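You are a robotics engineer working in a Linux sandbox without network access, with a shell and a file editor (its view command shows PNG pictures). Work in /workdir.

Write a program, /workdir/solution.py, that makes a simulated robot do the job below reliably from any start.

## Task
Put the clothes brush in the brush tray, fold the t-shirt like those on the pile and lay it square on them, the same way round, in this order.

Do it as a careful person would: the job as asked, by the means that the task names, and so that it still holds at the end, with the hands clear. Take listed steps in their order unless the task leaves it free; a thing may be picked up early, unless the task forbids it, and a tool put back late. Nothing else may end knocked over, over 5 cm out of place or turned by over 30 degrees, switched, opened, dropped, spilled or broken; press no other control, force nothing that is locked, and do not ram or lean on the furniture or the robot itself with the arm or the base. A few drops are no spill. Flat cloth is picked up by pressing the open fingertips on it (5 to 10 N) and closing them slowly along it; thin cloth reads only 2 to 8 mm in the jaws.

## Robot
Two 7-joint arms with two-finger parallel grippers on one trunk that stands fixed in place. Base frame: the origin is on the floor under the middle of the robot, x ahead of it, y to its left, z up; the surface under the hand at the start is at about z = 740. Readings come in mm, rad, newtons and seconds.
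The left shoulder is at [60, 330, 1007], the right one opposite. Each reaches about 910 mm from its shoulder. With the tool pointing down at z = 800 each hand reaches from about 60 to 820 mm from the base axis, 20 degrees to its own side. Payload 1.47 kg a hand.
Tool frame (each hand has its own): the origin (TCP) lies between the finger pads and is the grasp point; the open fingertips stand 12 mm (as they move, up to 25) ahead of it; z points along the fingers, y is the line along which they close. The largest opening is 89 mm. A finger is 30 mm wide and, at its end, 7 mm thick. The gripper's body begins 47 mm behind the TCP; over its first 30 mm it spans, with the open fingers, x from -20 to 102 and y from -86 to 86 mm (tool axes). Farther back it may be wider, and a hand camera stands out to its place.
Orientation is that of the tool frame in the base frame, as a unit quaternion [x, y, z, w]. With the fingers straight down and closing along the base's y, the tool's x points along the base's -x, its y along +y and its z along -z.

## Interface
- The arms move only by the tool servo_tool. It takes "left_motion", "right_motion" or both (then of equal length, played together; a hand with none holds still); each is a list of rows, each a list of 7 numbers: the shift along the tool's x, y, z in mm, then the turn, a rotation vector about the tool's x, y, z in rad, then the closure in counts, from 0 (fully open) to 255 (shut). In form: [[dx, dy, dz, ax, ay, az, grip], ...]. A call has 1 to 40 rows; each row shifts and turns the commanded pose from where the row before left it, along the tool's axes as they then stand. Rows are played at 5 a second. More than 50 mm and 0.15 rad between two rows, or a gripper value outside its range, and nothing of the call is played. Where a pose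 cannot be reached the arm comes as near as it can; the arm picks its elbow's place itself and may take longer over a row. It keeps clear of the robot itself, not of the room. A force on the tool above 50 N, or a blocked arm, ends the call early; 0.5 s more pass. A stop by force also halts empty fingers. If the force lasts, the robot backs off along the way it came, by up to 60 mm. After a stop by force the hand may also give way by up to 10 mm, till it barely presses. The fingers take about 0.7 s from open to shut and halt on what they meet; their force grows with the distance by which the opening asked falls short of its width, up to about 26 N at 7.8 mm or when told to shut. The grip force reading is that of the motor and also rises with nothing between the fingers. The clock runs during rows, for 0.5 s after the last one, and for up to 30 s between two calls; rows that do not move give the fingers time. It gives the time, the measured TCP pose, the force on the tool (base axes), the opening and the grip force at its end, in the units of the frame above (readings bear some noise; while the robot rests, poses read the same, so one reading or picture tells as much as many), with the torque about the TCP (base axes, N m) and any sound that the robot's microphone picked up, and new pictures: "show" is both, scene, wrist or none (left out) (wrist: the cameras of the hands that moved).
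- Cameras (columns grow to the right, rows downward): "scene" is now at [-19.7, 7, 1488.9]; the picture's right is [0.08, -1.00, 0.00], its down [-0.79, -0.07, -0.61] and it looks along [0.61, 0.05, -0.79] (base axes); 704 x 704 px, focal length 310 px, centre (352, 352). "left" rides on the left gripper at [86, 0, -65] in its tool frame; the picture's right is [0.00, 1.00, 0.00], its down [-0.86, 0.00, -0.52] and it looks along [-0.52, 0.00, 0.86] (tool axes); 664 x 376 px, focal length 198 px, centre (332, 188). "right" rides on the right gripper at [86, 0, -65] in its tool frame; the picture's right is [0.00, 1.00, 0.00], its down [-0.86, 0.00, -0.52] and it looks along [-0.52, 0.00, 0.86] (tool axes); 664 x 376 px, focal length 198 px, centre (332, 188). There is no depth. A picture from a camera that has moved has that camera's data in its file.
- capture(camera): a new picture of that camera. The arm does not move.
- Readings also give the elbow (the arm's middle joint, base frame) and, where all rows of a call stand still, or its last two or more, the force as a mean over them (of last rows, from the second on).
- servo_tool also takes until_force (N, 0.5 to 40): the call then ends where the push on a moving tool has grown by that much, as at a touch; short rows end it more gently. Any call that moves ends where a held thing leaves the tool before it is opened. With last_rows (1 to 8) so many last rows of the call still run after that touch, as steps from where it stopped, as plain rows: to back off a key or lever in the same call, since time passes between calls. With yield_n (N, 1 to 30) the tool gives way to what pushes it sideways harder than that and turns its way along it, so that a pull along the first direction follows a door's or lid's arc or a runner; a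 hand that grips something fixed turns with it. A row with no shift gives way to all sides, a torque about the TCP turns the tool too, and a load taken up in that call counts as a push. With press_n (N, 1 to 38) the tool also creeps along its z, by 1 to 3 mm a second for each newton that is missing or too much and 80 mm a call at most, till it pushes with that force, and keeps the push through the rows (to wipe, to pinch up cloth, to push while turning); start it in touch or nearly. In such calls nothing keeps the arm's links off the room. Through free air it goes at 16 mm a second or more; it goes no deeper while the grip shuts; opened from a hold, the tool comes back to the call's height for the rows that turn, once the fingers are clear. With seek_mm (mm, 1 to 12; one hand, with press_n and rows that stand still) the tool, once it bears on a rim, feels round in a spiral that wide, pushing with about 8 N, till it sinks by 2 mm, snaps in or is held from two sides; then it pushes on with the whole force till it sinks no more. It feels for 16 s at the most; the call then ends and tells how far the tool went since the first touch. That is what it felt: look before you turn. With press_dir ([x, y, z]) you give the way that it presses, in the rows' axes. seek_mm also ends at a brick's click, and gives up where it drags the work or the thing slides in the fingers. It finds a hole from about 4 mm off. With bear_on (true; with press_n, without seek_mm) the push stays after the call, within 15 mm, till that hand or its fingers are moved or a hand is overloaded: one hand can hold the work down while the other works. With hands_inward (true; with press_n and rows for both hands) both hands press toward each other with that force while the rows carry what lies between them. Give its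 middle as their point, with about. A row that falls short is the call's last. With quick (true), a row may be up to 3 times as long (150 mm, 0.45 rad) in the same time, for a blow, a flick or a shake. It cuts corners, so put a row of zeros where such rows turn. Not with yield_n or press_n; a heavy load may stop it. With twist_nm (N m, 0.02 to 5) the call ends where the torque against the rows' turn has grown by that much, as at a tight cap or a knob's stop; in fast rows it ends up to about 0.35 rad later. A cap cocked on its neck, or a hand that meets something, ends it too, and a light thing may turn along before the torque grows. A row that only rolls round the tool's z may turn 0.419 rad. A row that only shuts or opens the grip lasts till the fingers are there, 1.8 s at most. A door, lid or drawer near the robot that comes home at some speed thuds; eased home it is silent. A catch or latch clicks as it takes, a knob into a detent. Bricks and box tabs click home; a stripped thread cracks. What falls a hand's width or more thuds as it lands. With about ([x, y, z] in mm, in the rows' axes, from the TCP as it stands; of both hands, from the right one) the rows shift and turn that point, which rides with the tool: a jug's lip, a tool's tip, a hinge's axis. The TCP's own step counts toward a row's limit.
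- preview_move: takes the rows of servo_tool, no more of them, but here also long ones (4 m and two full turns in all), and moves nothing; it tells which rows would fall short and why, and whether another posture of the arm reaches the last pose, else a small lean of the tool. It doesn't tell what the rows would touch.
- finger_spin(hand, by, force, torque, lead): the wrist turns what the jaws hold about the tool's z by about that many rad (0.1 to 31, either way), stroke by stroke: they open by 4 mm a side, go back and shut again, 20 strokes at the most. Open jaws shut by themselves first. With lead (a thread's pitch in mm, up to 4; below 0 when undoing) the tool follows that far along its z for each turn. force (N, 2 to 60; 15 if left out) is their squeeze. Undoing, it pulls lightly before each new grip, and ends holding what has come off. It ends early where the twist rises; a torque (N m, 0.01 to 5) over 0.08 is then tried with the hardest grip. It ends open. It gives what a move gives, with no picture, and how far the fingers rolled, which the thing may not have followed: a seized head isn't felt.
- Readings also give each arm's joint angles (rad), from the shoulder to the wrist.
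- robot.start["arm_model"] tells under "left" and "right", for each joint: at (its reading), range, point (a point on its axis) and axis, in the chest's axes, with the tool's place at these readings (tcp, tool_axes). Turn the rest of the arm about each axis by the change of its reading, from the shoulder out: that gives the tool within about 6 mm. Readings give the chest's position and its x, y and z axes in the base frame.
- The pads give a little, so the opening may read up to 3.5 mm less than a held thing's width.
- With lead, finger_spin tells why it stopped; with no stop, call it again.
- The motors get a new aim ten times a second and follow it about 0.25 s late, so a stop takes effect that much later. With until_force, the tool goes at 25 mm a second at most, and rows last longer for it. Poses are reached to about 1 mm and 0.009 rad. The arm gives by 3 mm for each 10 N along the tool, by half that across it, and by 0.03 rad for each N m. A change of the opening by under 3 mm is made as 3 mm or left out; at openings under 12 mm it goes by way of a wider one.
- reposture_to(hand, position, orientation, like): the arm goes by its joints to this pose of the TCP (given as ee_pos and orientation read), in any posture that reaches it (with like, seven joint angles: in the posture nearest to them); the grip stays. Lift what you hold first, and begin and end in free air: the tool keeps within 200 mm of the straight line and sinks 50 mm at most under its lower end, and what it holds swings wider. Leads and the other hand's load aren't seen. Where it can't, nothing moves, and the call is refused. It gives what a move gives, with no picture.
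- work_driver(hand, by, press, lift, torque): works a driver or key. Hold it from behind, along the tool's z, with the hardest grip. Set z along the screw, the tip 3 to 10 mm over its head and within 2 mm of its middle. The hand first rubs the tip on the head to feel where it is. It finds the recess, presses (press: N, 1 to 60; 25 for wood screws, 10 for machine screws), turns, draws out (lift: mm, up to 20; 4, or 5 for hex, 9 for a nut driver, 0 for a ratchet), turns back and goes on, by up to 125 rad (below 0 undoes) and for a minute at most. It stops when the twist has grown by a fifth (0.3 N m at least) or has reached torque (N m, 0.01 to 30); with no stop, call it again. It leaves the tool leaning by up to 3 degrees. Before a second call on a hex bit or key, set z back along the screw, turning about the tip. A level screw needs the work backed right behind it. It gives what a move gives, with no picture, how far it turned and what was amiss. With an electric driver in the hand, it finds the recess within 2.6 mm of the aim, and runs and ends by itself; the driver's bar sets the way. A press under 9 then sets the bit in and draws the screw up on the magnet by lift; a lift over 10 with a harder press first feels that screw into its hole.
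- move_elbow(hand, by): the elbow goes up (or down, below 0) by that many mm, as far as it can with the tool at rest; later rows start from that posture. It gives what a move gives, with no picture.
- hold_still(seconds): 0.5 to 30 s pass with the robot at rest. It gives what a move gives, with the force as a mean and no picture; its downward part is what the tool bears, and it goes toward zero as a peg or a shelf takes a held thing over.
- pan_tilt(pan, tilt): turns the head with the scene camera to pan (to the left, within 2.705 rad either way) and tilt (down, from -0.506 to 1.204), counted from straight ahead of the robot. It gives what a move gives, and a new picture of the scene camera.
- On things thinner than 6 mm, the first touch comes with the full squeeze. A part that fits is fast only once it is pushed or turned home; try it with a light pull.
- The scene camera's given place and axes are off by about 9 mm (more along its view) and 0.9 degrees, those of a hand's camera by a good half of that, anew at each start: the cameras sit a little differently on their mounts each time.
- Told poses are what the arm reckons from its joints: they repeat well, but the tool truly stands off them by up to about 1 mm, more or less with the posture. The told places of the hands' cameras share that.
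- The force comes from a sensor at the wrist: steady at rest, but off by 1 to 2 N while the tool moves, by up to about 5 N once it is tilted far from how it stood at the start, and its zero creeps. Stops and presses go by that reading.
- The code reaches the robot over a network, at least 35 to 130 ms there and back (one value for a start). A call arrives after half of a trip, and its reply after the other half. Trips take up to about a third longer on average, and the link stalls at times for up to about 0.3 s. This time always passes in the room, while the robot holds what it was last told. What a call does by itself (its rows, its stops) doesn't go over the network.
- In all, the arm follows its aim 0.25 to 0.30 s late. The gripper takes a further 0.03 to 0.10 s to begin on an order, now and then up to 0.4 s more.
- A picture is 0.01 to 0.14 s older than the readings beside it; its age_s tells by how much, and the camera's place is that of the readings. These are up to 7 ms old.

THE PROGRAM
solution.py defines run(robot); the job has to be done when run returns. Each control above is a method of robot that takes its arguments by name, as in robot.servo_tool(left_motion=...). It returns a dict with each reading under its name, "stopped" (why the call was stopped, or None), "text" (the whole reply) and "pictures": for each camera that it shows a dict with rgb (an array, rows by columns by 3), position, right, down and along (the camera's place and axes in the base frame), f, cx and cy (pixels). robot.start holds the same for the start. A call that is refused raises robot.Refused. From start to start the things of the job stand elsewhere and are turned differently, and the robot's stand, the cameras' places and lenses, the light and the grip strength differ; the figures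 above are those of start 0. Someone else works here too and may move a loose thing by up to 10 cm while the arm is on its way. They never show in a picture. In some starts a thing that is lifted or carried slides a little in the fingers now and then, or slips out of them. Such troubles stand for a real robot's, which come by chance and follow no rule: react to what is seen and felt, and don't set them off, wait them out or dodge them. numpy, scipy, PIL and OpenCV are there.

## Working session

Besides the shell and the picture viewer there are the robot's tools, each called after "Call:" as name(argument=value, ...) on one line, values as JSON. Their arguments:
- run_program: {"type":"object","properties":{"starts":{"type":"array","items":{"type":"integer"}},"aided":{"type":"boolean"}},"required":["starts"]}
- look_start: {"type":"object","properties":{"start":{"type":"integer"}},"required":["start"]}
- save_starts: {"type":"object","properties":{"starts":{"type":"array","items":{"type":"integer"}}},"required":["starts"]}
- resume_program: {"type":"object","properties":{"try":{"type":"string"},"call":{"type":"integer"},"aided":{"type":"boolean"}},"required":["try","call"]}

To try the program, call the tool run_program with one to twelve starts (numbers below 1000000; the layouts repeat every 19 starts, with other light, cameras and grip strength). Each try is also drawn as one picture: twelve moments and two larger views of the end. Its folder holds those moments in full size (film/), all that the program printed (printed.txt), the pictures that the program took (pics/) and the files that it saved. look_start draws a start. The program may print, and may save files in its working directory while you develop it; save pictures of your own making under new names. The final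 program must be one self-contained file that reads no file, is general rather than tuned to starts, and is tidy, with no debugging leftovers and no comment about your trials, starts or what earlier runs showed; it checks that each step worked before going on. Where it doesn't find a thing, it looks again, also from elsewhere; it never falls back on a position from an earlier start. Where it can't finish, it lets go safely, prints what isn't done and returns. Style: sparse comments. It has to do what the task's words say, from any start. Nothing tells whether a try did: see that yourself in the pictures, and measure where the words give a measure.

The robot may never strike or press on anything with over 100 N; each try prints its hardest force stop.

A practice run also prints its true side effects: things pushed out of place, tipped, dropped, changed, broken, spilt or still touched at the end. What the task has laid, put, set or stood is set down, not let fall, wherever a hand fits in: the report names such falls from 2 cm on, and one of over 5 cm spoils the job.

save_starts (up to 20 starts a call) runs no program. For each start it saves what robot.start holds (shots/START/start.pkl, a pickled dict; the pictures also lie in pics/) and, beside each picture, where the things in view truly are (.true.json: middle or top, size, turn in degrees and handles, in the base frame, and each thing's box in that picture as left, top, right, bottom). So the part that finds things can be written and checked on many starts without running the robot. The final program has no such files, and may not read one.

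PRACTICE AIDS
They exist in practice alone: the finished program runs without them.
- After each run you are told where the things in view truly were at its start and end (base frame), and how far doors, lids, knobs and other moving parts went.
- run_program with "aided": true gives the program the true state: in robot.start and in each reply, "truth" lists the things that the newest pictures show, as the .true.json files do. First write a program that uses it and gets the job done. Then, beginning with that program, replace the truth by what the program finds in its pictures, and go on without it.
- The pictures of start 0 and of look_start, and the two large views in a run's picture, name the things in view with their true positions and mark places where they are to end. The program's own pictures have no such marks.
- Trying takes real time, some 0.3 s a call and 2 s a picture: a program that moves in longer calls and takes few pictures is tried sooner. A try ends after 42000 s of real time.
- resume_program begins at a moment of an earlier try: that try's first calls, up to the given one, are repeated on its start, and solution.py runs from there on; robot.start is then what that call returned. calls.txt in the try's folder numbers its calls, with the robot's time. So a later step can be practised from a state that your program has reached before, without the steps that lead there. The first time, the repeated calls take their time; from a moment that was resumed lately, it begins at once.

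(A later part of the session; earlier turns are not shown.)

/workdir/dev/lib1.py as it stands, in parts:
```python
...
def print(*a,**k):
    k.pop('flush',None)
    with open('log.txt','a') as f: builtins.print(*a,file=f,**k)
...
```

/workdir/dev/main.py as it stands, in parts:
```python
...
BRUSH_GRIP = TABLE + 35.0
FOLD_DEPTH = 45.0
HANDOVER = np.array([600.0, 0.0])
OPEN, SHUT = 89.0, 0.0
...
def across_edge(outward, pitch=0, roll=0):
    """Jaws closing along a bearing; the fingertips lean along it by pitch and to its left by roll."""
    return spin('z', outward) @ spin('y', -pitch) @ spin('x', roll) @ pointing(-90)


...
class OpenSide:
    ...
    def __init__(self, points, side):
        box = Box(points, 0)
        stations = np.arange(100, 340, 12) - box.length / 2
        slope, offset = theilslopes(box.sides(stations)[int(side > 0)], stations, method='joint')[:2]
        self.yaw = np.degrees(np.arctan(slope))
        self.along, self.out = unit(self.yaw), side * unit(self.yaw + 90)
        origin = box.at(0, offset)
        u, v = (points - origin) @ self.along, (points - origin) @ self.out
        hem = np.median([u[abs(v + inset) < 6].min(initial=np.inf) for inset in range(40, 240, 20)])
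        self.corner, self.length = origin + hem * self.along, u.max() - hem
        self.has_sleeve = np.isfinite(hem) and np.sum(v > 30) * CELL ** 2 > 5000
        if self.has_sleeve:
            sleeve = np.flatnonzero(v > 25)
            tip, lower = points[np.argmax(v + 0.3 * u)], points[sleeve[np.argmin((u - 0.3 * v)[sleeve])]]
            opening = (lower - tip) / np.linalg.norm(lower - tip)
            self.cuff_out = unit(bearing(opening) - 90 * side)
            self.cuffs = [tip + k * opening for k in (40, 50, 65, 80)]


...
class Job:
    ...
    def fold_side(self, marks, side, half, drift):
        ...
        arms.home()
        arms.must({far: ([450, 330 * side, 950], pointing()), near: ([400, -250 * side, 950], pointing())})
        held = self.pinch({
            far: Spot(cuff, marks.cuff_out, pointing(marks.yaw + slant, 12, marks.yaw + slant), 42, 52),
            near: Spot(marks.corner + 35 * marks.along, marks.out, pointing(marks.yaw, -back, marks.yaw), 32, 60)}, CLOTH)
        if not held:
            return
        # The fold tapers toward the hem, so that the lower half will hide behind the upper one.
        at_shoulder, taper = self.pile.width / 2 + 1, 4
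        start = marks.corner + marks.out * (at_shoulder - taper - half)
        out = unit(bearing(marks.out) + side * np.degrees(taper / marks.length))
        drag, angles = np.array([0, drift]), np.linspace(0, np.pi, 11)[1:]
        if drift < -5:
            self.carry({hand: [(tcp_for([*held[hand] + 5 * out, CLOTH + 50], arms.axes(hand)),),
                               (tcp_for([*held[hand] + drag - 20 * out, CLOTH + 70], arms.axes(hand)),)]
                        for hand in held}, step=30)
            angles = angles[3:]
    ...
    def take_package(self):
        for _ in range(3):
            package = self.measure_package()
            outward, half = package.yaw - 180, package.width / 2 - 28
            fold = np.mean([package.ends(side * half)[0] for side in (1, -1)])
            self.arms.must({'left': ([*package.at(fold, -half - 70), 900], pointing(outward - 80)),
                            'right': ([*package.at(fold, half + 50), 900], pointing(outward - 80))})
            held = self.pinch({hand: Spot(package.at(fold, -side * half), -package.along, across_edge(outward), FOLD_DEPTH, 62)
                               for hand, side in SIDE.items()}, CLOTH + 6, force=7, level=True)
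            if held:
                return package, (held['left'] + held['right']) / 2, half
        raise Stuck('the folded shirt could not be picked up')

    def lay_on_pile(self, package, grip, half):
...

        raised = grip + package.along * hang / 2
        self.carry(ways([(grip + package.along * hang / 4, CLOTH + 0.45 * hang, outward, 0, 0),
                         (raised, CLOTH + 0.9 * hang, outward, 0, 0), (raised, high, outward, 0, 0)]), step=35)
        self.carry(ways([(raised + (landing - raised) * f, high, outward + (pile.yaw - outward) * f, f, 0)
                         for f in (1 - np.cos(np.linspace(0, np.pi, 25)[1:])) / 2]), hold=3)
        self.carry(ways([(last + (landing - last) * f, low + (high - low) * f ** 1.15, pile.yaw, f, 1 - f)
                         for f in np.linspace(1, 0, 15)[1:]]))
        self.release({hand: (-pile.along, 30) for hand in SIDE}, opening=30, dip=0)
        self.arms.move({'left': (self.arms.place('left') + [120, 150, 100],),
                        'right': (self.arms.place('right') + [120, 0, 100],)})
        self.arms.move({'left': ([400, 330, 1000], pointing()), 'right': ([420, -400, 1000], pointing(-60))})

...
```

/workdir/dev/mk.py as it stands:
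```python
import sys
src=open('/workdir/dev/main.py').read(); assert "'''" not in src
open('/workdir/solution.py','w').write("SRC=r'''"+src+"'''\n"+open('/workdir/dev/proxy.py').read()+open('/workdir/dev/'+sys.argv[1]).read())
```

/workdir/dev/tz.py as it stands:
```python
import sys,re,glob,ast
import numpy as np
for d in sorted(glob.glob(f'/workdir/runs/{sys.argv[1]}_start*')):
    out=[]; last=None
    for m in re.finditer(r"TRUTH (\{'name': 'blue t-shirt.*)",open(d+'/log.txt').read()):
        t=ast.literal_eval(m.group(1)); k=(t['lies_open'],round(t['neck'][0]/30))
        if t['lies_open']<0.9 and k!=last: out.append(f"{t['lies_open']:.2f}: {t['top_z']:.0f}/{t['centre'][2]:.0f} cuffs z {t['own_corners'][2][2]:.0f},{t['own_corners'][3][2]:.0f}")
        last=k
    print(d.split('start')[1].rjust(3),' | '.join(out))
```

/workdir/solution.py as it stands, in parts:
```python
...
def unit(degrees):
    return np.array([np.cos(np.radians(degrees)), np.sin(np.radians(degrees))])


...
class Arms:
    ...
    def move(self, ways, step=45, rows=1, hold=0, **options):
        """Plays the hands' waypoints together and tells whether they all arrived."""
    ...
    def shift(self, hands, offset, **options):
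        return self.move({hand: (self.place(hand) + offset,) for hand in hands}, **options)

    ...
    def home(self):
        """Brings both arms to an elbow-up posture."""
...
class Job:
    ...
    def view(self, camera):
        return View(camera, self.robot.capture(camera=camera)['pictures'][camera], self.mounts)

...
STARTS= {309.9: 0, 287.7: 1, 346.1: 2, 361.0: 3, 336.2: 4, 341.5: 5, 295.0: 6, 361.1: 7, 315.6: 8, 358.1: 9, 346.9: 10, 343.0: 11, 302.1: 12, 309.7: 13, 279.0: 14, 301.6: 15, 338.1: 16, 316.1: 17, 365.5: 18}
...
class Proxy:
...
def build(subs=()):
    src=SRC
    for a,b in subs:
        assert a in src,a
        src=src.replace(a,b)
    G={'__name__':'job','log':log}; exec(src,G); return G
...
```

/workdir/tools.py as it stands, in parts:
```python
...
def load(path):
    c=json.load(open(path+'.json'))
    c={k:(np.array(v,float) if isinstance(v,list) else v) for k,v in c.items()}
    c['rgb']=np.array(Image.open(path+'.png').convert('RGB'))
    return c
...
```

```bash
cd /workdir/dev; cp main.py main014.py; python - <<'E'
s=open('main.py').read()
for a,b in [("(40, 50, 65, 80)","(62, 70, 80)"),
("self.pile.width / 2 + 1, 4","self.pile.width / 2, 9"),
("package.width / 2 - 28","package.width / 2 - FOLD_INSET"),
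("FOLD_DEPTH = 45.0\n","FOLD_DEPTH, FOLD_INSET = 45.0, 40.0\n"),
("across_edge(outward), FOLD_DEPTH, 62)","across_edge(outward),\n                                          FOLD_DEPTH, FOLD_DEPTH + 17)"),
("{hand: (-pile.along, 30) for","{hand: (-pile.along, FOLD_DEPTH - 15) for")]:
    assert s.count(a)==1,a; s=s.replace(a,b)
open('main.py','w').write(s)
E
cat pw.py tw.py hem.py inter.py
```

```text
import sys,re,glob
for d in sorted(glob.glob(f'/workdir/runs/{sys.argv[1]}_start*')):
    L=open(d+'/log.txt').read().split('\n#'); out=[]
    for b in L:
        if 'servo_tool  pinch<' in b:
            ws=re.findall(r'(left|right) p=\[([^\]]*)\] F=\[([^\]]*)\] w=([\d.]+)',b)
            if any(float(w[3])<30 for w in ws): out.append(b.split('pinch<')[1][:4]+' '+' '.join(f"{w[0][0]}{w[3]}/{w[2].split(',')[2].strip()}N/z{float(w[1].split(',')[2]):.0f}" for w in ws))
    print(d.split('start')[1].rjust(3),' | '.join(out))
import sys,re,glob,ast
import numpy as np
for d in sorted(glob.glob(f'/workdir/runs/{sys.argv[1]}_start*')):
    L=open(d+'/log.txt').read().split('\n#'); out=[]
    for b in L:
        ws={w[0]:(np.array(eval(w[1])),eval(w[2]),float(w[3])) for w in re.findall(r'(left|right) p=(\[[^\]]*\]) F=(\[[^\]]*\]) w=([\d.]+)',b)}
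        if ('pinch<take_p' in b or 'lay_on_pile' in b) and len(ws)==2 and ws['left'][2]<20: out.append(f"{ws['left'][2]}/{ws['right'][2]} (Fz {ws['left'][1][2]},{ws['right'][1][2]})")
    print(d.split('start')[1].rjust(3),' -> '.join(out))
import sys,re,glob,ast
import numpy as np
for d in sorted(glob.glob(f'/workdir/runs/{sys.argv[1]}_start*')):
    L=open(d+'/log.txt').read().split('\n#'); T=None; out=None; done=False
    for b in L:
        m=re.search(r"TRUTH (\{'name': 'blue t-shirt.*)",b)
        if m:
            t=ast.literal_eval(m.group(1))
            if out and not done:
                oc=t['own_corners']; print(out,'| after',oc[0][:2],oc[1][:2],'flop R %.0f L %.0f'%(T['own_corners'][0][1]-oc[0][1]+t['neck'][1]-T['neck'][1],oc[1][1]-T['own_corners'][1][1]-t['neck'][1]+T['neck'][1]),'end y',endy, 'neck',t['neck'][:2]); done=True
            T=t
        ws={w[0]:(eval(w[1]),float(w[2])) for w in re.findall(r'(left|right) p=(\[[^\]]*\]) F=\[[^\]]*\] w=([\d.]+)',b)}
        if 'pinch<bring' in b and len(ws)==2 and ws['left'][1]<30:
            C=np.array(T['corners']); C=C[np.argsort(C[:,0])][:2]; r,l=sorted(C[:,1]); oc=T['own_corners']
            out=f"{d.split('start')[1]:>3} hemx {C[:,0]} R inset {ws['right'][0][1]-r:.0f} flap {oc[0][1]-r:.0f} w {ws['right'][1]} | L inset {l-ws['left'][0][1]:.0f} flap {l-oc[1][1]:.0f} w {ws['left'][1]} x {ws['left'][0][0]} y {ws['right'][0][1]},{ws['left'][0][1]}"
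        if 'servo_tool  bring_hem_up' in b and len(ws)==2: endy=(ws['right'][0][1],ws['left'][0][1])
from final import *
import re
def named(d):
    """picture files keyed by the program stage, from the log order"""
    caps=[l for l in open(d+'/log.txt') if ' capture ' in l]
    fs=sorted(glob.glob(d+'/pics/*.png'))[3:]
    assert len(caps)==len(fs),(len(caps),len(fs))
    return list(zip([c.split('capture')[1].strip() for c in caps],fs))
def bright(im): return np.clip((im.astype('f4')-30)*(230/(np.percentile(im[...,2],85)-30)),0,255).astype('u1')
if __name__=='__main__':
    run=sys.argv[1]; cols=[]
    for s in sys.argv[2:]:
        d=f'/workdir/runs/{run}_start{s}'; M=mounts(d); N=named(d)
        sh=[f for n,f in N if n.startswith('scene') and 'shirt' in n.split('<')[2:3]]
        strip,pack=sh[-4],sh[-2]
        above=[f for n,f in N if 'measure_package' in n and n.startswith('right')][-1]
        col=[]
        for f,cam,z,L,yaw in((strip,'scene',745,740,0),(pack,'scene',750,420,0),(above,'right',754,420,150)):
            c=load(f[:-4]); v=View(cam,c,M); pts=GRID[parts(v.shows(v.blue,z)&(GRID[...,1]>-135),50000)[0]]; b=garment_box(pts,yaw)
            im=bright(rect(v,c['rgb'],b.centre,b.yaw,z,L,340,1.0))
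            for x in(170-142,170+142): cv2.line(im,(x,0),(x,L),(255,0,0),1)
            cv2.putText(im,f'{s} {b.length:.0f}x{b.width:.0f}',(5,15),0,.5,(255,255,255),1); col.append(im)
        cols.append(np.vstack(col))
    save(np.hstack(cols),'m')
```

```bash
cd /workdir/dev; python - <<'E'
import pickle,json
F={}
for s in range(100,112):
    D=pickle.load(open(f'/workdir/shots/{s}/start.pkl','rb')); F[round(D['pictures']['scene']['f'],1)]=s
print(F,len(F))
open('f4.py','w').write(f"STARTS={F}\n"+'''
def V(inset,depth,spread): return [("= 45.0, 40.0",f"= {depth}, {inset}"),("side * half * unit(yaw + 90)",f"side * (half + {spread}) * unit(yaw + 90)")]
PIC=[("outward, 0, 0)]), step=35)","outward, 0, 0)]), step=35); self.view('scene')"),("/ 2]), hold=3)","/ 2]), hold=3); self.view('scene')"),
("""for f in np.linspace(1, 0, 15)[1:]]))""","""for f in np.linspace(1, 0, 15)[1:]])); self.view('scene')""")]
VAR={100:(40,45,0),101:(52,45,0),102:(40,56,0),103:(52,56,0),104:(40,45,4),105:(52,45,4),106:(40,56,4),107:(52,56,4),108:(52,56,0),109:(40,56,0),110:(52,45,4),111:(52,56,4)}
def side_views(G,job):
    a=job.arms
    if job.pile is None: return
    a.home(); job.view('scene'); c=job.pile.centre
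    for hand,s in (('right',-1),('left',1)):
        R=G['pointing'](90*s,30,-90*s); P=np.r_[c+[0,s*330],890]-R@G['CAMERA_PLACE']
        a.move({hand:[(P+[0,0,80],R),(P,)]},hold=1); job.view(hand); a.shift([hand],[0,0,100])
    a.home()
def run(robot):
    S=STARTS[round(robot.start['pictures']['scene']['f'],1)]; G=build(V(*VAR[S])+PIC); jobs=[]; Job=G['Job']
    class J(Job):
        def __init__(s,r): Job.__init__(s,r); jobs.append(s)
    G['Job']=J; G['run'](Proxy(robot)); side_views(G,jobs[0])
''')
E
python mk.py f4.py; cd ..; python -c "
import solution as s
for v in s.VAR.values(): s.build(s.V(*v)+s.PIC)
print('ok')"
```

```text
{302.6: 100, 264.2: 101, 300.7: 102, 288.6: 103, 300.3: 104, 302.2: 105, 268.0: 106, 343.9: 107, 271.3: 108, 279.4: 109, 346.8: 110, 348.9: 111} 12
ok
```

Call:
run_program(starts=[100,101,102,103,104,105,106,107,108,109,110,111], aided=true)

```text
start 100: the program ran to its end; ended at 372 s after 181 calls; force stops 0; side effects: none; picture: runs/016_start100/film.png
truly, at the start (base frame, mm): clothes brush middle [514.0, 483.0, 756.0], turned 21.0 degrees; brush tray top [689.0, -372.0, 744.0], turned -80.0 degrees; blue t-shirt middle [565.0, 170.0, 742.0], its own corners (two of the hem, then the upper outer ends) [[198.0, -79.0, 742.0], [198.0, 419.0, 742.0], [748.0, 532.0, 741.0], [747.0, -192.0, 741.0]], the middle of its top edge [878.0, 170.0, 742.0], 100% lying open; folded blue t-shirt middle [389.0, -340.0, 769.0], turned -89.0 degrees; folded blue t-shirt middle [395.0, -336.0, 749.0], turned -92.0 degrees; brush tray middle [689.0, -372.0, 752.0], turned -80.0 degrees
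truly, at the end (base frame, mm): clothes brush middle [691.0, -371.0, 760.0], turned -79.0 degrees; brush tray top [689.0, -372.0, 744.0], turned -80.0 degrees; blue t-shirt middle [371.0, -348.0, 793.0], its own corners (two of the hem, then the upper outer ends) [[491.0, -269.0, 789.0], [494.0, -446.0, 787.0], [468.0, -351.0, 786.0], [462.0, -363.0, 797.0]], the middle of its top edge [563.0, -353.0, 781.0], 30% lying open; folded blue t-shirt middle [389.0, -340.0, 769.0], turned -89.0 degrees; folded blue t-shirt middle [395.0, -336.0, 749.0], turned -92.0 degrees; brush tray middle [689.0, -372.0, 752.0], turned -80.0 degrees
Edges beyond those of the pile (collar, fold, left, right): 8, 13, -2, 14 mm
Done: the brush is in the tray and the folded shirt lies on the pile.

start 101: the program ran to its end; ended at 328 s after 163 calls; force stops 0; side effects: none; picture: runs/016_start101/film.png
truly, at the start (base frame, mm): clothes brush middle [326.0, 409.0, 756.0], turned 1.0 degrees; brush tray top [760.0, -391.0, 744.0], turned -64.0 degrees; blue t-shirt middle [565.0, 120.0, 742.0], its own corners (two of the hem, then the upper outer ends) [[198.0, -129.0, 742.0], [198.0, 369.0, 742.0], [748.0, 482.0, 741.0], [747.0, -242.0, 741.0]], the middle of its top edge [878.0, 120.0, 742.0], 100% lying open; folded blue t-shirt middle [391.0, -375.0, 769.0], turned -89.0 degrees; folded blue t-shirt middle [397.0, -370.0, 749.0], turned -91.0 degrees
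truly, at the end (base frame, mm): clothes brush middle [763.0, -392.0, 760.0], turned -63.0 degrees; brush tray top [760.0, -391.0, 744.0], turned -64.0 degrees; blue t-shirt middle [373.0, -376.0, 794.0], its own corners (two of the hem, then the upper outer ends) [[493.0, -302.0, 781.0], [492.0, -455.0, 786.0], [450.0, -349.0, 792.0], [470.0, -394.0, 798.0]], the middle of its top edge [566.0, -361.0, 781.0], 29% lying open; folded blue t-shirt middle [391.0, -375.0, 769.0], turned -89.0 degrees; folded blue t-shirt middle [397.0, -370.0, 749.0], turned -91.0 degrees; brush tray middle [760.0, -391.0, 752.0], turned -64.0 degrees
Edges beyond those of the pile (collar, fold, left, right): 2, 13, 2, -3 mm
Done: the brush is in the tray and the folded shirt lies on the pile.

start 102: the program ran to its end; ended at 326 s after 163 calls; force stops 0; side effects: none; picture: runs/016_start102/film.png
truly, at the start (base frame, mm): clothes brush middle [429.0, 494.0, 756.0], turned 49.0 degrees; brush tray top [687.0, -448.0, 744.0], turned -90.0 degrees; blue t-shirt middle [565.0, 70.0, 742.0], its own corners (two of the hem, then the upper outer ends) [[198.0, -179.0, 742.0], [198.0, 319.0, 742.0], [748.0, 432.0, 741.0], [747.0, -292.0, 741.0]], the middle of its top edge [878.0, 70.0, 742.0], 100% lying open; folded blue t-shirt middle [391.0, -422.0, 769.0], turned -89.0 degrees; folded blue t-shirt middle [397.0, -418.0, 749.0], turned -91.0 degrees
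truly, at the end (base frame, mm): clothes brush middle [688.0, -449.0, 760.0], turned -90.0 degrees; brush tray top [687.0, -448.0, 744.0], turned -90.0 degrees; blue t-shirt middle [367.0, -431.0, 795.0], its own corners (two of the hem, then the upper outer ends) [[467.0, -383.0, 786.0], [486.0, -499.0, 782.0], [439.0, -385.0, 793.0], [464.0, -431.0, 803.0]], the middle of its top edge [565.0, -447.0, 781.0], 29% lying open; folded blue t-shirt middle [391.0, -422.0, 769.0], turned -89.0 degrees; folded blue t-shirt middle [397.0, -418.0, 749.0], turned -91.0 degrees; brush tray middle [687.0, -448.0, 752.0], turned -90.0 degrees
Edges beyond those of the pile (collar, fold, left, right): 11, 12, -6, 11 mm
Done: the brush is in the tray and the folded shirt lies on the pile.

start 103: the program ran to its end; ended at 354 s after 179 calls; force stops 0; side effects: none; picture: runs/016_start103/film.png
truly, at the start (base frame, mm): clothes brush middle [552.0, 560.0, 756.0], turned 1.0 degrees; brush tray top [772.0, -346.0, 744.0], turned -126.0 degrees; blue t-shirt middle [565.0, 170.0, 742.0], its own corners (two of the hem, then the upper outer ends) [[198.0, -79.0, 742.0], [198.0, 419.0, 742.0], [748.0, 532.0, 741.0], [747.0, -192.0, 741.0]], the middle of its top edge [878.0, 170.0, 742.0], 100% lying open; folded blue t-shirt middle [391.0, -322.0, 769.0], turned -89.0 degrees; folded blue t-shirt middle [397.0, -318.0, 749.0], turned -91.0 degrees
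truly, at the end (base frame, mm): clothes brush middle [775.0, -344.0, 760.0], turned -125.0 degrees; brush tray top [772.0, -346.0, 744.0], turned -126.0 degrees; blue t-shirt middle [371.0, -324.0, 795.0], its own corners (two of the hem, then the upper outer ends) [[476.0, -272.0, 788.0], [493.0, -391.0, 786.0], [456.0, -281.0, 795.0], [464.0, -363.0, 815.0]], the middle of its top edge [568.0, -318.0, 781.0], 29% lying open; folded blue t-shirt middle [391.0, -322.0, 769.0], turned -89.0 degrees; folded blue t-shirt middle [397.0, -318.0, 749.0], turned -91.0 degrees
Edges beyond those of the pile (collar, fold, left, right): 3, 11, -4, -8 mm
Done: the brush is in the tray and the folded shirt lies on the pile.

start 104: the program ran to its end; ended at 329 s after 163 calls; force stops 0; side effects: none; picture: runs/016_start104/film.png
truly, at the start (base frame, mm): clothes brush middle [416.0, 485.0, 756.0], turned 19.0 degrees; brush tray top [732.0, -372.0, 744.0], turned -111.0 degrees; blue t-shirt middle [565.0, 170.0, 742.0], its own corners (two of the hem, then the upper outer ends) [[198.0, -79.0, 742.0], [198.0, 419.0, 742.0], [748.0, 532.0, 741.0], [747.0, -192.0, 741.0]], the middle of its top edge [878.0, 170.0, 742.0], 100% lying open; folded blue t-shirt middle [391.0, -322.0, 769.0], turned -89.0 degrees; folded blue t-shirt middle [397.0, -318.0, 749.0], turned -91.0 degrees
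truly, at the end (base frame, mm): clothes brush middle [734.0, -373.0, 760.0], turned -110.0 degrees; brush tray top [732.0, -372.0, 744.0], turned -111.0 degrees; blue t-shirt middle [377.0, -325.0, 793.0], its own corners (two of the hem, then the upper outer ends) [[500.0, -250.0, 791.0], [504.0, -403.0, 794.0], [468.0, -314.0, 785.0], [469.0, -350.0, 798.0]], the middle of its top edge [573.0, -319.0, 781.0], 29% lying open; folded blue t-shirt middle [391.0, -322.0, 769.0], turned -89.0 degrees; folded blue t-shirt middle [397.0, -318.0, 749.0], turned -91.0 degrees; brush tray middle [732.0, -372.0, 752.0], turned -111.0 degrees
Edges beyond those of the pile (collar, fold, left, right): 4, 11, -3, -1 mm
Done: the brush is in the tray and the folded shirt lies on the pile.

start 105: the program ran to its end; ended at 336 s after 163 calls; force stops 0; side effects: none; picture: runs/016_start105/film.png
truly, at the start (base frame, mm): clothes brush middle [487.0, 500.0, 756.0], turned -23.0 degrees; brush tray top [684.0, -395.0, 744.0], turned -82.0 degrees; blue t-shirt middle [565.0, 120.0, 742.0], its own corners (two of the hem, then the upper outer ends) [[198.0, -129.0, 742.0], [198.0, 369.0, 742.0], [748.0, 482.0, 741.0], [747.0, -242.0, 741.0]], the middle of its top edge [878.0, 120.0, 742.0], 100% lying open; folded blue t-shirt middle [391.0, -372.0, 769.0], turned -89.0 degrees; folded blue t-shirt middle [397.0, -368.0, 749.0], turned -91.0 degrees; brush tray middle [684.0, -395.0, 752.0], turned -82.0 degrees
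truly, at the end (base frame, mm): clothes brush middle [685.0, -397.0, 760.0], turned -82.0 degrees; brush tray top [684.0, -395.0, 744.0], turned -82.0 degrees; blue t-shirt middle [382.0, -370.0, 795.0], its own corners (two of the hem, then the upper outer ends) [[500.0, -275.0, 792.0], [506.0, -447.0, 789.0], [457.0, -333.0, 785.0], [492.0, -373.0, 808.0]], the middle of its top edge [573.0, -366.0, 778.0], 29% lying open; folded blue t-shirt middle [391.0, -372.0, 769.0], turned -89.0 degrees; folded blue t-shirt middle [397.0, -368.0, 749.0], turned -91.0 degrees; brush tray middle [684.0, -395.0, 752.0], turned -82.0 degrees
Edges beyond those of the pile (collar, fold, left, right): 1, 6, 2, -4 mm
Done: the brush is in the tray and the folded shirt lies on the pile.

start 106: the program ran to its end; ended at 326 s after 163 calls; force stops 0; side effects: none; picture: runs/016_start106/film.png
truly, at the start (base frame, mm): clothes brush middle [540.0, 541.0, 756.0], turned -121.0 degrees; brush tray top [697.0, -428.0, 744.0], turned -75.0 degrees; blue t-shirt middle [565.0, 70.0, 742.0], its own corners (two of the hem, then the upper outer ends) [[198.0, -179.0, 742.0], [198.0, 319.0, 742.0], [748.0, 432.0, 741.0], [747.0, -292.0, 741.0]], the middle of its top edge [878.0, 70.0, 742.0], 100% lying open; folded blue t-shirt middle [391.0, -422.0, 769.0], turned -89.0 degrees; folded blue t-shirt middle [397.0, -418.0, 749.0], turned -91.0 degrees
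truly, at the end (base frame, mm): clothes brush middle [697.0, -430.0, 760.0], turned 105.0 degrees; brush tray top [697.0, -428.0, 744.0], turned -75.0 degrees; blue t-shirt middle [368.0, -425.0, 795.0], its own corners (two of the hem, then the upper outer ends) [[490.0, -351.0, 781.0], [495.0, -518.0, 781.0], [476.0, -442.0, 796.0], [469.0, -413.0, 810.0]], the middle of its top edge [557.0, -434.0, 781.0], 30% lying open; folded blue t-shirt middle [391.0, -422.0, 769.0], turned -89.0 degrees; folded blue t-shirt middle [397.0, -418.0, 749.0], turned -91.0 degrees; brush tray middle [697.0, -428.0, 752.0], turned -75.0 degrees
Edges beyond those of the pile (collar, fold, left, right): -1, 13, 2, 4 mm
Done: the brush is in the tray and the folded shirt lies on the pile.

start 107: the program ran to its end; ended at 321 s after 163 calls; force stops 0; side effects: none; picture: runs/016_start107/film.png
truly, at the start (base frame, mm): clothes brush middle [476.0, 477.0, 756.0], turned -1.0 degrees; brush tray top [757.0, -384.0, 744.0], turned -75.0 degrees; blue t-shirt middle [565.0, 170.0, 742.0], its own corners (two of the hem, then the upper outer ends) [[198.0, -79.0, 742.0], [198.0, 419.0, 742.0], [748.0, 532.0, 741.0], [747.0, -192.0, 741.0]], the middle of its top edge [878.0, 170.0, 742.0], 100% lying open; folded blue t-shirt middle [391.0, -322.0, 769.0], turned -89.0 degrees; folded blue t-shirt middle [397.0, -318.0, 749.0], turned -91.0 degrees
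truly, at the end (base frame, mm): clothes brush middle [759.0, -385.0, 760.0], turned -75.0 degrees; brush tray top [757.0, -384.0, 744.0], turned -75.0 degrees; blue t-shirt middle [361.0, -322.0, 794.0], its own corners (two of the hem, then the upper outer ends) [[476.0, -258.0, 786.0], [482.0, -401.0, 790.0], [462.0, -317.0, 797.0], [445.0, -345.0, 804.0]], the middle of its top edge [544.0, -299.0, 781.0], 29% lying open; folded blue t-shirt middle [391.0, -322.0, 769.0], turned -89.0 degrees; folded blue t-shirt middle [397.0, -318.0, 749.0], turned -91.0 degrees; brush tray middle [757.0, -384.0, 752.0], turned -75.0 degrees
Edges beyond those of the pile (collar, fold, left, right): -13, 19, 7, -4 mm
Done: the brush is in the tray and the folded shirt lies on the pile.

start 108: the program ran to its end; ended at 374 s after 181 calls; force stops 0; side effects: none; picture: runs/016_start108/film.png
truly, at the start (base frame, mm): clothes brush middle [338.0, 502.0, 756.0], turned 176.0 degrees; brush tray top [708.0, -484.0, 744.0], turned -84.0 degrees; blue t-shirt middle [565.0, 70.0, 742.0], its own corners (two of the hem, then the upper outer ends) [[198.0, -179.0, 742.0], [198.0, 319.0, 742.0], [748.0, 432.0, 741.0], [747.0, -292.0, 741.0]], the middle of its top edge [878.0, 70.0, 742.0], 100% lying open; folded blue t-shirt middle [391.0, -422.0, 769.0], turned -89.0 degrees; folded blue t-shirt middle [397.0, -418.0, 749.0], turned -91.0 degrees
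truly, at the end (base frame, mm): clothes brush middle [712.0, -484.0, 760.0], turned 98.0 degrees; brush tray top [708.0, -484.0, 744.0], turned -84.0 degrees; blue t-shirt middle [367.0, -423.0, 794.0], its own corners (two of the hem, then the upper outer ends) [[469.0, -382.0, 787.0], [473.0, -485.0, 783.0], [449.0, -372.0, 796.0], [468.0, -446.0, 801.0]], the middle of its top edge [568.0, -425.0, 781.0], 29% lying open; folded blue t-shirt middle [391.0, -422.0, 769.0], turned -89.0 degrees; folded blue t-shirt middle [397.0, -418.0, 749.0], turned -91.0 degrees; brush tray middle [708.0, -484.0, 752.0], turned -84.0 degrees
Edges beyond those of the pile (collar, fold, left, right): 7, 18, -3, -9 mm
Done: the brush is in the tray and the folded shirt lies on the pile.

start 109: the program ran to its end; ended at 361 s after 179 calls; force stops 0; side effects: none; picture: runs/016_start109/film.png
truly, at the start (base frame, mm): clothes brush middle [353.0, 587.0, 756.0], turned 2.0 degrees; brush tray top [742.0, -323.0, 744.0], turned -114.0 degrees; blue t-shirt middle [565.0, 220.0, 742.0], its own corners (two of the hem, then the upper outer ends) [[198.0, -29.0, 742.0], [198.0, 469.0, 742.0], [748.0, 582.0, 741.0], [747.0, -142.0, 741.0]], the middle of its top edge [878.0, 220.0, 742.0], 100% lying open; folded blue t-shirt middle [388.0, -267.0, 769.0], turned -89.0 degrees; folded blue t-shirt middle [393.0, -264.0, 749.0], turned -92.0 degrees
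truly, at the end (base frame, mm): clothes brush middle [742.0, -322.0, 760.0], turned -115.0 degrees; brush tray top [742.0, -323.0, 744.0], turned -114.0 degrees; blue t-shirt middle [374.0, -277.0, 794.0], its own corners (two of the hem, then the upper outer ends) [[495.0, -189.0, 792.0], [500.0, -355.0, 785.0], [449.0, -229.0, 790.0], [473.0, -305.0, 799.0]], the middle of its top edge [558.0, -319.0, 781.0], 29% lying open; folded blue t-shirt middle [388.0, -267.0, 769.0], turned -89.0 degrees; folded blue t-shirt middle [393.0, -264.0, 749.0], turned -92.0 degrees; brush tray middle [742.0, -323.0, 752.0], turned -114.0 degrees
Edges beyond those of the pile (collar, fold, left, right): 5, 7, 2, 12 mm
Done: the brush is in the tray and the folded shirt lies on the pile.

start 110: the program ran to its end; ended at 332 s after 163 calls; force stops 0; side effects: none; picture: runs/016_start110/film.png
truly, at the start (base frame, mm): clothes brush middle [479.0, 621.0, 756.0], turned -11.0 degrees; brush tray top [695.0, -362.0, 744.0], turned -77.0 degrees; blue t-shirt middle [565.0, 170.0, 742.0], its own corners (two of the hem, then the upper outer ends) [[198.0, -79.0, 742.0], [198.0, 419.0, 742.0], [748.0, 532.0, 741.0], [747.0, -192.0, 741.0]], the middle of its top edge [878.0, 170.0, 742.0], 100% lying open; folded blue t-shirt middle [391.0, -322.0, 769.0], turned -89.0 degrees; folded blue t-shirt middle [397.0, -318.0, 749.0], turned -91.0 degrees
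truly, at the end (base frame, mm): clothes brush middle [697.0, -362.0, 760.0], turned -78.0 degrees; brush tray top [695.0, -362.0, 744.0], turned -77.0 degrees; blue t-shirt middle [370.0, -328.0, 794.0], its own corners (two of the hem, then the upper outer ends) [[503.0, -250.0, 788.0], [492.0, -402.0, 788.0], [449.0, -309.0, 796.0], [474.0, -326.0, 814.0]], the middle of its top edge [558.0, -337.0, 781.0], 29% lying open; folded blue t-shirt middle [391.0, -322.0, 769.0], turned -89.0 degrees; folded blue t-shirt middle [397.0, -318.0, 749.0], turned -91.0 degrees; brush tray middle [695.0, -362.0, 752.0], turned -77.0 degrees
Edges beyond those of the pile (collar, fold, left, right): 5, 11, -5, 7 mm
Done: the brush is in the tray and the folded shirt lies on the pile.

start 111: the program ran to its end; ended at 334 s after 163 calls; force stops 0; side effects: none; picture: runs/016_start111/film.png
truly, at the start (base frame, mm): clothes brush middle [539.0, 575.0, 756.0], turned 21.0 degrees; brush tray top [721.0, -397.0, 744.0], turned -83.0 degrees; blue t-shirt middle [565.0, 170.0, 742.0], its own corners (two of the hem, then the upper outer ends) [[198.0, -79.0, 742.0], [198.0, 419.0, 742.0], [748.0, 532.0, 741.0], [747.0, -192.0, 741.0]], the middle of its top edge [878.0, 170.0, 742.0], 100% lying open; folded blue t-shirt middle [391.0, -322.0, 769.0], turned -89.0 degrees; folded blue t-shirt middle [397.0, -318.0, 749.0], turned -91.0 degrees
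truly, at the end (base frame, mm): clothes brush middle [723.0, -398.0, 760.0], turned -83.0 degrees; brush tray top [721.0, -397.0, 744.0], turned -83.0 degrees; blue t-shirt middle [356.0, -326.0, 794.0], its own corners (two of the hem, then the upper outer ends) [[487.0, -273.0, 787.0], [487.0, -392.0, 789.0], [430.0, -269.0, 793.0], [438.0, -350.0, 802.0]], the middle of its top edge [538.0, -325.0, 781.0], 26% lying open; folded blue t-shirt middle [391.0, -322.0, 769.0], turned -89.0 degrees; folded blue t-shirt middle [397.0, -318.0, 749.0], turned -91.0 degrees; brush tray middle [721.0, -397.0, 752.0], turned -83.0 degrees
Edges beyond those of the pile (collar, fold, left, right): -17, 18, -6, -2 mm
Done: the brush is in the tray and the folded shirt lies on the pile.
```

```bash
cd /workdir/dev; z=797 python final.py 016 100 101 102 103 104 105 106 107 108 109 110 111; python hang.py 016; python tw.py 016; python pw.py 016; python tz.py 016; python hem.py 016
```

```text
100
   z 1148 neck (  23, -17, 782) hem ( -16,  77, 835) (  -5, -91, 833) cuffs ( -13,  28, 875) (   7, -49, 892)
   z 1157 neck (  18,   0, 792) hem (  -1,  71, 847) (   5, -90, 829) cuffs ( -16,  -6, 862) (  14, -17, 892)
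   z 837 neck ( 319, -32, 783) hem ( 250,  53, 789) ( 241,-122, 788) cuffs ( 220, -26, 786) ( 213, -37, 797)
101
   z 1149 neck (   9,   1, 779) hem ( -32, 100, 838) ( -14, -75, 843) cuffs (  -7,  45, 885) (  10, -64, 897)
   z 1152 neck (  10,  13, 789) hem (  15,  54, 841) (   7, -76, 837) cuffs (  -7,  36, 878) (  29, -46, 900)
   z 834 neck ( 317, -16, 781) hem ( 248,  51, 781) ( 233,-101, 787) cuffs ( 201,   8, 792) ( 217, -39, 798)
102
   z 1133 neck (   2, -26, 782) hem ( -25,  42, 842) ( -15, -78, 842) cuffs ( -17,  46, 896) (  12, -55, 906)
   z 1138 neck (  28, -11, 788) hem (   2,  43, 854) (  10, -71, 840) cuffs (   4,  35, 893) (  28, -32, 906)
   z 834 neck ( 306, -48, 781) hem ( 208,  22, 786) ( 215, -94, 782) cuffs ( 181,  23, 793) ( 201, -25, 803)
103
   z 1140 neck (   8,  -4, 783) hem ( -14,  62, 841) (  -7, -55, 840) cuffs (  -2,  60, 907) (  17, -73, 906)
   z 1149 neck (  30,   1, 786) hem (  10,  44, 853) (  -4, -58, 838) cuffs (  13,  43, 901) (  31, -55, 904)
   z 837 neck ( 305, -26, 781) hem ( 219,  29, 788) ( 223, -92, 787) cuffs ( 197,  23, 795) ( 197, -60, 816)
104
   z 1142 neck (  18,  -8, 776) hem ( -18,  77, 825) (  -6, -71, 825) cuffs (  -7,  49, 886) (   5, -47, 890)
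   z 1148 neck (  30,   7, 783) hem (   2,  65, 835) (   2, -73, 820) cuffs (  -4,  35, 879) (  17, -33, 891)
   z 834 neck ( 318, -24, 782) hem ( 251,  52, 792) ( 241,-102, 795) cuffs ( 214, -10, 785) ( 211, -47, 799)
105
   z 1143 neck (  16, -11, 770) hem ( -21, 104, 827) ( -12, -65, 826) cuffs (  -8,  46, 881) (   6, -43, 882)
   z 1149 neck (  24,  13, 781) hem (  19,  76, 833) (  -0, -62, 822) cuffs (  -5,  47, 881) (  25, -25, 882)
   z 834 neck ( 320, -21, 778) hem ( 255,  75, 792) ( 245, -97, 789) cuffs ( 207,  21, 785) ( 237, -22, 808)
106
   z 1135 neck (  22, -14, 788) hem ( -28,  85, 833) ( -12, -73, 834) cuffs ( -23,  42, 899) (  13,  -9, 881)
   z 1139 neck (  34,  -6, 791) hem (  17,  61, 846) (  -7, -81, 829) cuffs (  21,  -9, 873) (  32,   2, 886)
   z 836 neck ( 296, -34, 781) hem ( 233,  53, 781) ( 222,-112, 782) cuffs ( 212, -33, 796) ( 208,  -5, 812)
107
   z 1132 neck (  14,   7, 791) hem ( -17,  61, 833) (  -9, -64, 841) cuffs (  -9,  63, 918) (   4, -37, 908)
   z 1138 neck (  -6,  16, 805) hem (  -9,  58, 843) (  -3, -68, 835) cuffs (  -1,  58, 919) (  17, -28, 914)
   z 835 neck ( 280,  -3, 781) hem ( 216,  45, 786) ( 208, -96, 791) cuffs ( 196, -12, 797) ( 177, -38, 804)
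108
   z 1141 neck (  21,  -5, 777) hem ( -18,  57, 849) (  -6, -51, 851) cuffs ( -10,  72, 912) (  11, -39, 903)
   z 1143 neck (  24,  -2, 785) hem ( -14,  37, 856) (  11, -53, 849) cuffs (  11,  50, 907) (  23, -24, 904)
   z 833 neck ( 314, -33, 781) hem ( 212,  24, 786) ( 207, -79, 784) cuffs ( 194,  36, 796) ( 205, -42, 800)
109
   z 1128 neck (  14, -40, 771) hem ( -11,  88, 820) ( -13, -69, 817) cuffs (  -5,  58, 896) (   8, -57, 879)
   z 1138 neck (  15, -12, 781) hem (  10,  82, 832) (  -6, -61, 814) cuffs (  -0,  60, 904) (  16, -27, 876)
   z 832 neck ( 297, -62, 781) hem ( 239,  58, 792) ( 232,-105, 784) cuffs ( 188,  23, 790) ( 213, -48, 801)
110
   z 1142 neck (  23, -18, 783) hem ( -17,  90, 828) (  -5, -67, 831) cuffs ( -19,  47, 893) (  15, -15, 878)
   z 1150 neck (  39,  -1, 789) hem (  16,  69, 837) (  -9, -65, 829) cuffs ( -15,  31, 884) (  25,  -1, 887)
   z 835 neck ( 302, -40, 781) hem ( 255,  53, 788) ( 228, -98, 789) cuffs ( 195,  -2, 796) ( 219, -20, 815)
111
   z 1131 neck (  13,  -5, 795) hem ( -20,  66, 833) ( -10, -67, 836) cuffs (  -8,  74, 920) (  -4, -33, 915)
   z 1137 neck (  -6,  10, 805) hem (  10,  41, 842) (  -1, -64, 831) cuffs (  22,  55, 920) (   2, -18, 919)
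   z 835 neck ( 271, -24, 781) hem ( 224,  33, 787) ( 214, -86, 790) cuffs ( 168,  42, 793) ( 168, -39, 802)
100 7.3/7.3 (Fz 7.0,6.8) -> 7.3/6.8 (Fz -0.5,-0.7) -> 6.8/6.8 (Fz 0.6,-0.4) -> 6.4/6.8 (Fz 0.5,-0.3)
101 7.9/7.2 (Fz 7.5,6.7) -> 7.6/6.8 (Fz -0.8,-0.7) -> 7.2/6.8 (Fz -1.4,-0.5) -> 6.8/6.5 (Fz 0.8,-0.2)
102 8.4/8.4 (Fz 7.6,7.4) -> 8.1/8.4 (Fz -0.2,-0.6) -> 7.6/8.1 (Fz -0.4,-0.3) -> 7.3/8.1 (Fz 0.3,0.2)
103 8.2/8.2 (Fz 6.9,6.5) -> 7.5/7.5 (Fz -0.6,-0.6) -> 7.5/7.5 (Fz -0.9,-0.3) -> 7.1/7.5 (Fz 0.3,0.5)
104 8.0/8.0 (Fz 6.5,6.7) -> 7.6/7.2 (Fz -1.0,-0.1) -> 7.2/7.2 (Fz -1.6,0.2) -> 6.8/7.2 (Fz 0.3,0.8)
105 6.9/6.9 (Fz 6.6,6.9) -> 6.4/6.9 (Fz -0.2,-0.8) -> 6.0/6.4 (Fz -0.2,-0.6) -> 5.3/6.4 (Fz 0.1,-0.4)
106 8.1/8.1 (Fz 6.4,7.6) -> 7.6/8.1 (Fz -1.0,-1.1) -> 7.3/7.6 (Fz -1.0,-0.7) -> 7.3/7.6 (Fz 0.6,-0.1)
107 11.9/7.9 (Fz 7.0,7.5) -> 11.2/7.6 (Fz -1.0,-0.8) -> 10.8/7.6 (Fz -1.6,0.3) -> 10.4/7.6 (Fz 0.4,0.1)
108 8.0/8.4 (Fz 7.8,7.6) -> 7.6/8.0 (Fz -1.0,-0.9) -> 7.6/7.6 (Fz -2.0,-0.2) -> 7.6/7.6 (Fz 0.8,0.3)
109 8.1/8.9 (Fz 7.9,8.4) -> 7.3/8.1 (Fz -0.9,-0.5) -> 7.3/8.1 (Fz -1.1,-0.6) -> 6.8/8.1 (Fz -0.2,0.2)
110 7.5/8.1 (Fz 6.7,6.9) -> 7.2/7.5 (Fz -0.6,-1.0) -> 7.2/7.2 (Fz -0.6,-0.8) -> 6.8/7.2 (Fz 0.5,0.0)
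111 10.9/9.9 (Fz 8.3,7.9) -> 10.6/9.6 (Fz -0.6,-0.7) -> 9.9/9.2 (Fz -1.5,0.0) -> 9.9/9.2 (Fz 0.5,0.8)
100 fold l4.4/5.1N/z767 r3.5/5.9N/z770 | fold l4.8/6.2N/z769 r4.0/5.4N/z769 | brin l3.5/5.7N/z768 r6.4/6.9N/z769 | take l7.3/7.0N/z774 r7.3/6.8N/z774
101 fold l4.3/8.1N/z767 r4.0/5.8N/z769 | fold l3.6/7.2N/z769 r4.0/5.9N/z768 | brin l3.6/7.9N/z768 r6.5/5.5N/z768 | take l7.9/7.5N/z773 r7.2/6.7N/z773
102 fold l4.5/6.8N/z767 r3.9/5.6N/z769 | fold l3.6/6.7N/z769 r3.9/5.6N/z768 | brin l3.6/6.1N/z768 r6.7/5.8N/z768 | take l8.4/7.6N/z773 r8.4/7.4N/z773
103 fold l4.4/6.5N/z767 r4.1/6.2N/z769 | fold l4.1/6.2N/z769 r4.1/6.7N/z769 | brin l3.7/6.2N/z768 r6.8/6.8N/z768 | take l8.2/6.9N/z774 r8.2/6.5N/z773
104 fold l4.4/6.0N/z767 r4.0/5.0N/z768 | fold l4.8/6.7N/z769 r4.0/6.5N/z768 | brin l6.0/5.7N/z768 r3.6/4.5N/z768 | take l8.0/6.5N/z774 r8.0/6.7N/z773
105 fold l4.4/5.7N/z767 r4.4/5.7N/z768 | fold l3.2/5.5N/z769 r3.9/5.7N/z768 | brin l3.7/6.9N/z769 r6.4/6.5N/z768 | take l6.9/6.6N/z774 r6.9/6.9N/z773
106 fold l3.9/7.4N/z767 r3.6/5.9N/z769 | fold l3.9/5.4N/z769 r3.9/5.7N/z769 | brin l4.5/5.5N/z768 r5.9/6.5N/z768 | take l8.1/6.4N/z774 r8.1/7.6N/z773
107 fold l4.3/6.0N/z767 r3.6/5.8N/z769 | fold l4.3/6.0N/z769 r4.0/6.1N/z768 | brin l3.6/5.6N/z768 r3.6/6.3N/z768 | take l11.9/7.0N/z773 r7.9/7.5N/z773
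108 fold l4.3/5.2N/z767 r4.3/6.2N/z768 | fold l3.6/5.8N/z770 r4.3/6.4N/z768 | brin l3.6/5.7N/z769 r3.6/5.6N/z768 | take l8.0/7.8N/z774 r8.4/7.6N/z773
109 fold l4.3/6.5N/z767 r4.1/6.1N/z769 | fold l4.1/5.8N/z769 r4.1/5.1N/z768 | brin l4.1/5.5N/z769 r5.7/7.4N/z768 | take l8.1/7.9N/z776 r8.9/8.4N/z775
110 fold l4.4/7.0N/z767 r3.6/4.6N/z769 | fold l3.6/5.6N/z769 r4.0/5.0N/z768 | brin l4.0/5.6N/z768 r7.2/5.2N/z768 | take l7.5/6.7N/z774 r8.1/6.9N/z774
111 fold l4.3/6.4N/z767 r4.3/5.5N/z769 | fold l4.3/6.3N/z769 r4.0/6.1N/z769 | brin l3.6/4.8N/z769 r7.3/6.7N/z768 | take l10.9/8.3N/z774 r9.9/7.9N/z774
100 0.78: 772/744 cuffs z 741,767 | 0.52: 767/747 cuffs z 758,760 | 0.27: 780/752 cuffs z 750,756 | 0.27: 780/751 cuffs z 750,752 | 0.07: 1150/976 cuffs z 875,892 | 0.06: 1161/982 cuffs z 862,892 | 0.28: 835/795 cuffs z 786,797 | 0.30: 819/793 cuffs z 786,797
101 0.77: 771/744 cuffs z 741,769 | 0.51: 772/747 cuffs z 769,758 | 0.27: 779/752 cuffs z 759,755 | 0.27: 776/751 cuffs z 759,753 | 0.07: 1151/977 cuffs z 885,897 | 0.06: 1160/981 cuffs z 878,900 | 0.27: 835/795 cuffs z 792,798 | 0.29: 825/794 cuffs z 792,798
102 0.79: 768/744 cuffs z 741,765 | 0.52: 773/746 cuffs z 758,758 | 0.27: 781/751 cuffs z 750,756 | 0.28: 781/751 cuffs z 749,754 | 0.07: 1145/979 cuffs z 896,906 | 0.06: 1148/985 cuffs z 893,906 | 0.26: 841/798 cuffs z 793,803 | 0.29: 822/795 cuffs z 793,803
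103 0.79: 761/744 cuffs z 741,755 | 0.52: 776/746 cuffs z 773,753 | 0.27: 781/751 cuffs z 760,752 | 0.28: 776/751 cuffs z 760,748 | 0.06: 1149/981 cuffs z 907,906 | 0.06: 1154/986 cuffs z 901,904 | 0.26: 843/798 cuffs z 795,816 | 0.29: 830/795 cuffs z 795,815
104 0.79: 769/744 cuffs z 741,767 | 0.52: 765/747 cuffs z 760,758 | 0.27: 778/751 cuffs z 750,756 | 0.27: 777/751 cuffs z 750,751 | 0.06: 1143/972 cuffs z 886,890 | 0.07: 1152/975 cuffs z 879,891 | 0.27: 836/795 cuffs z 785,799 | 0.29: 818/793 cuffs z 785,798
105 0.79: 778/744 cuffs z 741,765 | 0.52: 780/747 cuffs z 771,759 | 0.26: 783/752 cuffs z 761,757 | 0.27: 782/751 cuffs z 761,752 | 0.07: 1146/968 cuffs z 881,882 | 0.06: 1153/973 cuffs z 881,882 | 0.27: 836/797 cuffs z 785,808 | 0.29: 827/795 cuffs z 785,808
106 0.79: 771/744 cuffs z 741,770 | 0.52: 766/746 cuffs z 760,760 | 0.27: 777/751 cuffs z 751,757 | 0.28: 777/751 cuffs z 750,755 | 0.07: 1144/980 cuffs z 899,881 | 0.07: 1147/982 cuffs z 873,886 | 0.26: 840/798 cuffs z 796,812 | 0.30: 827/795 cuffs z 796,810
107 0.79: 770/744 cuffs z 741,767 | 0.52: 782/747 cuffs z 770,760 | 0.27: 784/753 cuffs z 760,754 | 0.27: 783/752 cuffs z 760,751 | 0.06: 1146/983 cuffs z 918,908 | 0.07: 1149/987 cuffs z 919,914 | 0.25: 846/797 cuffs z 797,804 | 0.29: 822/794 cuffs z 797,804
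108 0.80: 772/744 cuffs z 741,769 | 0.52: 765/747 cuffs z 761,759 | 0.28: 782/752 cuffs z 751,757 | 0.28: 780/751 cuffs z 750,753 | 0.07: 1149/982 cuffs z 912,903 | 0.06: 1150/986 cuffs z 907,904 | 0.26: 840/797 cuffs z 796,800 | 0.29: 824/794 cuffs z 796,801
109 0.78: 769/744 cuffs z 741,768 | 0.52: 764/747 cuffs z 761,758 | 0.27: 777/752 cuffs z 756,755 | 0.27: 778/751 cuffs z 755,753 | 0.07: 1134/966 cuffs z 896,879 | 0.07: 1144/971 cuffs z 904,876 | 0.26: 838/797 cuffs z 790,801 | 0.29: 823/794 cuffs z 790,799
110 0.79: 773/744 cuffs z 741,769 | 0.52: 765/747 cuffs z 758,760 | 0.27: 780/751 cuffs z 750,756 | 0.27: 781/751 cuffs z 750,753 | 0.07: 1145/976 cuffs z 893,878 | 0.07: 1154/980 cuffs z 884,887 | 0.26: 838/796 cuffs z 796,815 | 0.29: 830/794 cuffs z 796,814
111 0.78: 771/744 cuffs z 741,770 | 0.52: 764/746 cuffs z 758,758 | 0.27: 778/751 cuffs z 749,757 | 0.27: 778/751 cuffs z 749,753 | 0.06: 1145/986 cuffs z 920,915 | 0.07: 1144/989 cuffs z 920,919 | 0.22: 844/797 cuffs z 793,802 | 0.26: 826/794 cuffs z 793,802
100 hemx [193. 194.] R inset 32 flap 99 w 6.4 | L inset 36 flap 111 w 3.5 x 221.7 y -68.6,115.7 | after [675.0, -12.0] [663.0, 60.0] flop R 7 L 22 end y (-78.9, 111.5) neck [707.0, 22.0]
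101 hemx [195. 195.] R inset 37 flap 100 w 6.5 | L inset 37 flap 104 w 3.6 x 224.5 y -62.3,113.9 | after [678.0, -9.0] [660.0, 68.0] flop R 6 L 25 end y (-75.5, 108.4) neck [709.0, 18.0]
102 hemx [193. 196.] R inset 36 flap 99 w 6.7 | L inset 36 flap 111 w 3.6 x 223.0 y -63.7,124.9 | after [676.0, -10.0] [664.0, 74.0] flop R 9 L 24 end y (-74.0, 119.6) neck [708.0, 29.0]
103 hemx [193. 194.] R inset 34 flap 99 w 6.8 | L inset 35 flap 113 w 3.7 x 222.8 y -64.5,121.8 | after [671.0, -17.0] [674.0, 41.0] flop R 13 L 1 end y (-77.6, 112.6) neck [706.0, 25.0]
104 hemx [194. 196.] R inset 35 flap 101 w 3.6 | L inset 35 flap 107 w 6.0 x 222.8 y -66.0,119.7 | after [681.0, -7.0] [678.0, 53.0] flop R 6 L 6 end y (-71.9, 119.5) neck [708.0, 24.0]
105 hemx [192. 194.] R inset 36 flap 100 w 6.4 | L inset 34 flap 109 w 3.7 x 222.3 y -60.9,120.2 | after [671.0, -11.0] [674.0, 48.0] flop R 16 L 1 end y (-71.8, 117.8) neck [703.0, 27.0]
106 hemx [194. 195.] R inset 37 flap 100 w 5.9 | L inset 35 flap 106 w 4.5 x 223.3 y -62.4,122.3 | after [672.0, -3.0] [676.0, 54.0] flop R 6 L 1 end y (-69.3, 122.4) neck [705.0, 33.0]
107 hemx [193. 195.] R inset 34 flap 97 w 3.6 | L inset 37 flap 112 w 3.6 x 221.9 y -59.4,119.7 | after [677.0, -14.0] [658.0, 67.0] flop R 9 L 31 end y (-79.5, 105.0) neck [706.0, 19.0]
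108 hemx [193. 196.] R inset 37 flap 101 w 3.6 | L inset 35 flap 109 w 3.6 x 222.4 y -62.6,125.8 | after [676.0, -11.0] [663.0, 68.0] flop R 8 L 20 end y (-74.7, 119.9) neck [709.0, 26.0]
109 hemx [194. 194.] R inset 36 flap 100 w 5.7 | L inset 34 flap 107 w 4.1 x 224.0 y -22.9,155.6 | after [680.0, 26.0] [684.0, 80.0] flop R 12 L 0 end y (-40.6, 147.6) neck [704.0, 62.0]
110 hemx [194. 195.] R inset 37 flap 102 w 7.2 | L inset 34 flap 107 w 4.0 x 222.5 y -65.7,122.2 | after [680.0, -7.0] [682.0, 49.0] flop R 12 L -6 end y (-75.5, 119.4) neck [707.0, 34.0]
111 hemx [194. 195.] R inset 34 flap 100 w 7.3 | L inset 34 flap 105 w 3.6 x 222.8 y -65.6,119.8 | after [673.0, -8.0] [666.0, 88.0] flop R 10 L 37 end y (-73.1, 119.7) neck [703.0, 29.0]
```

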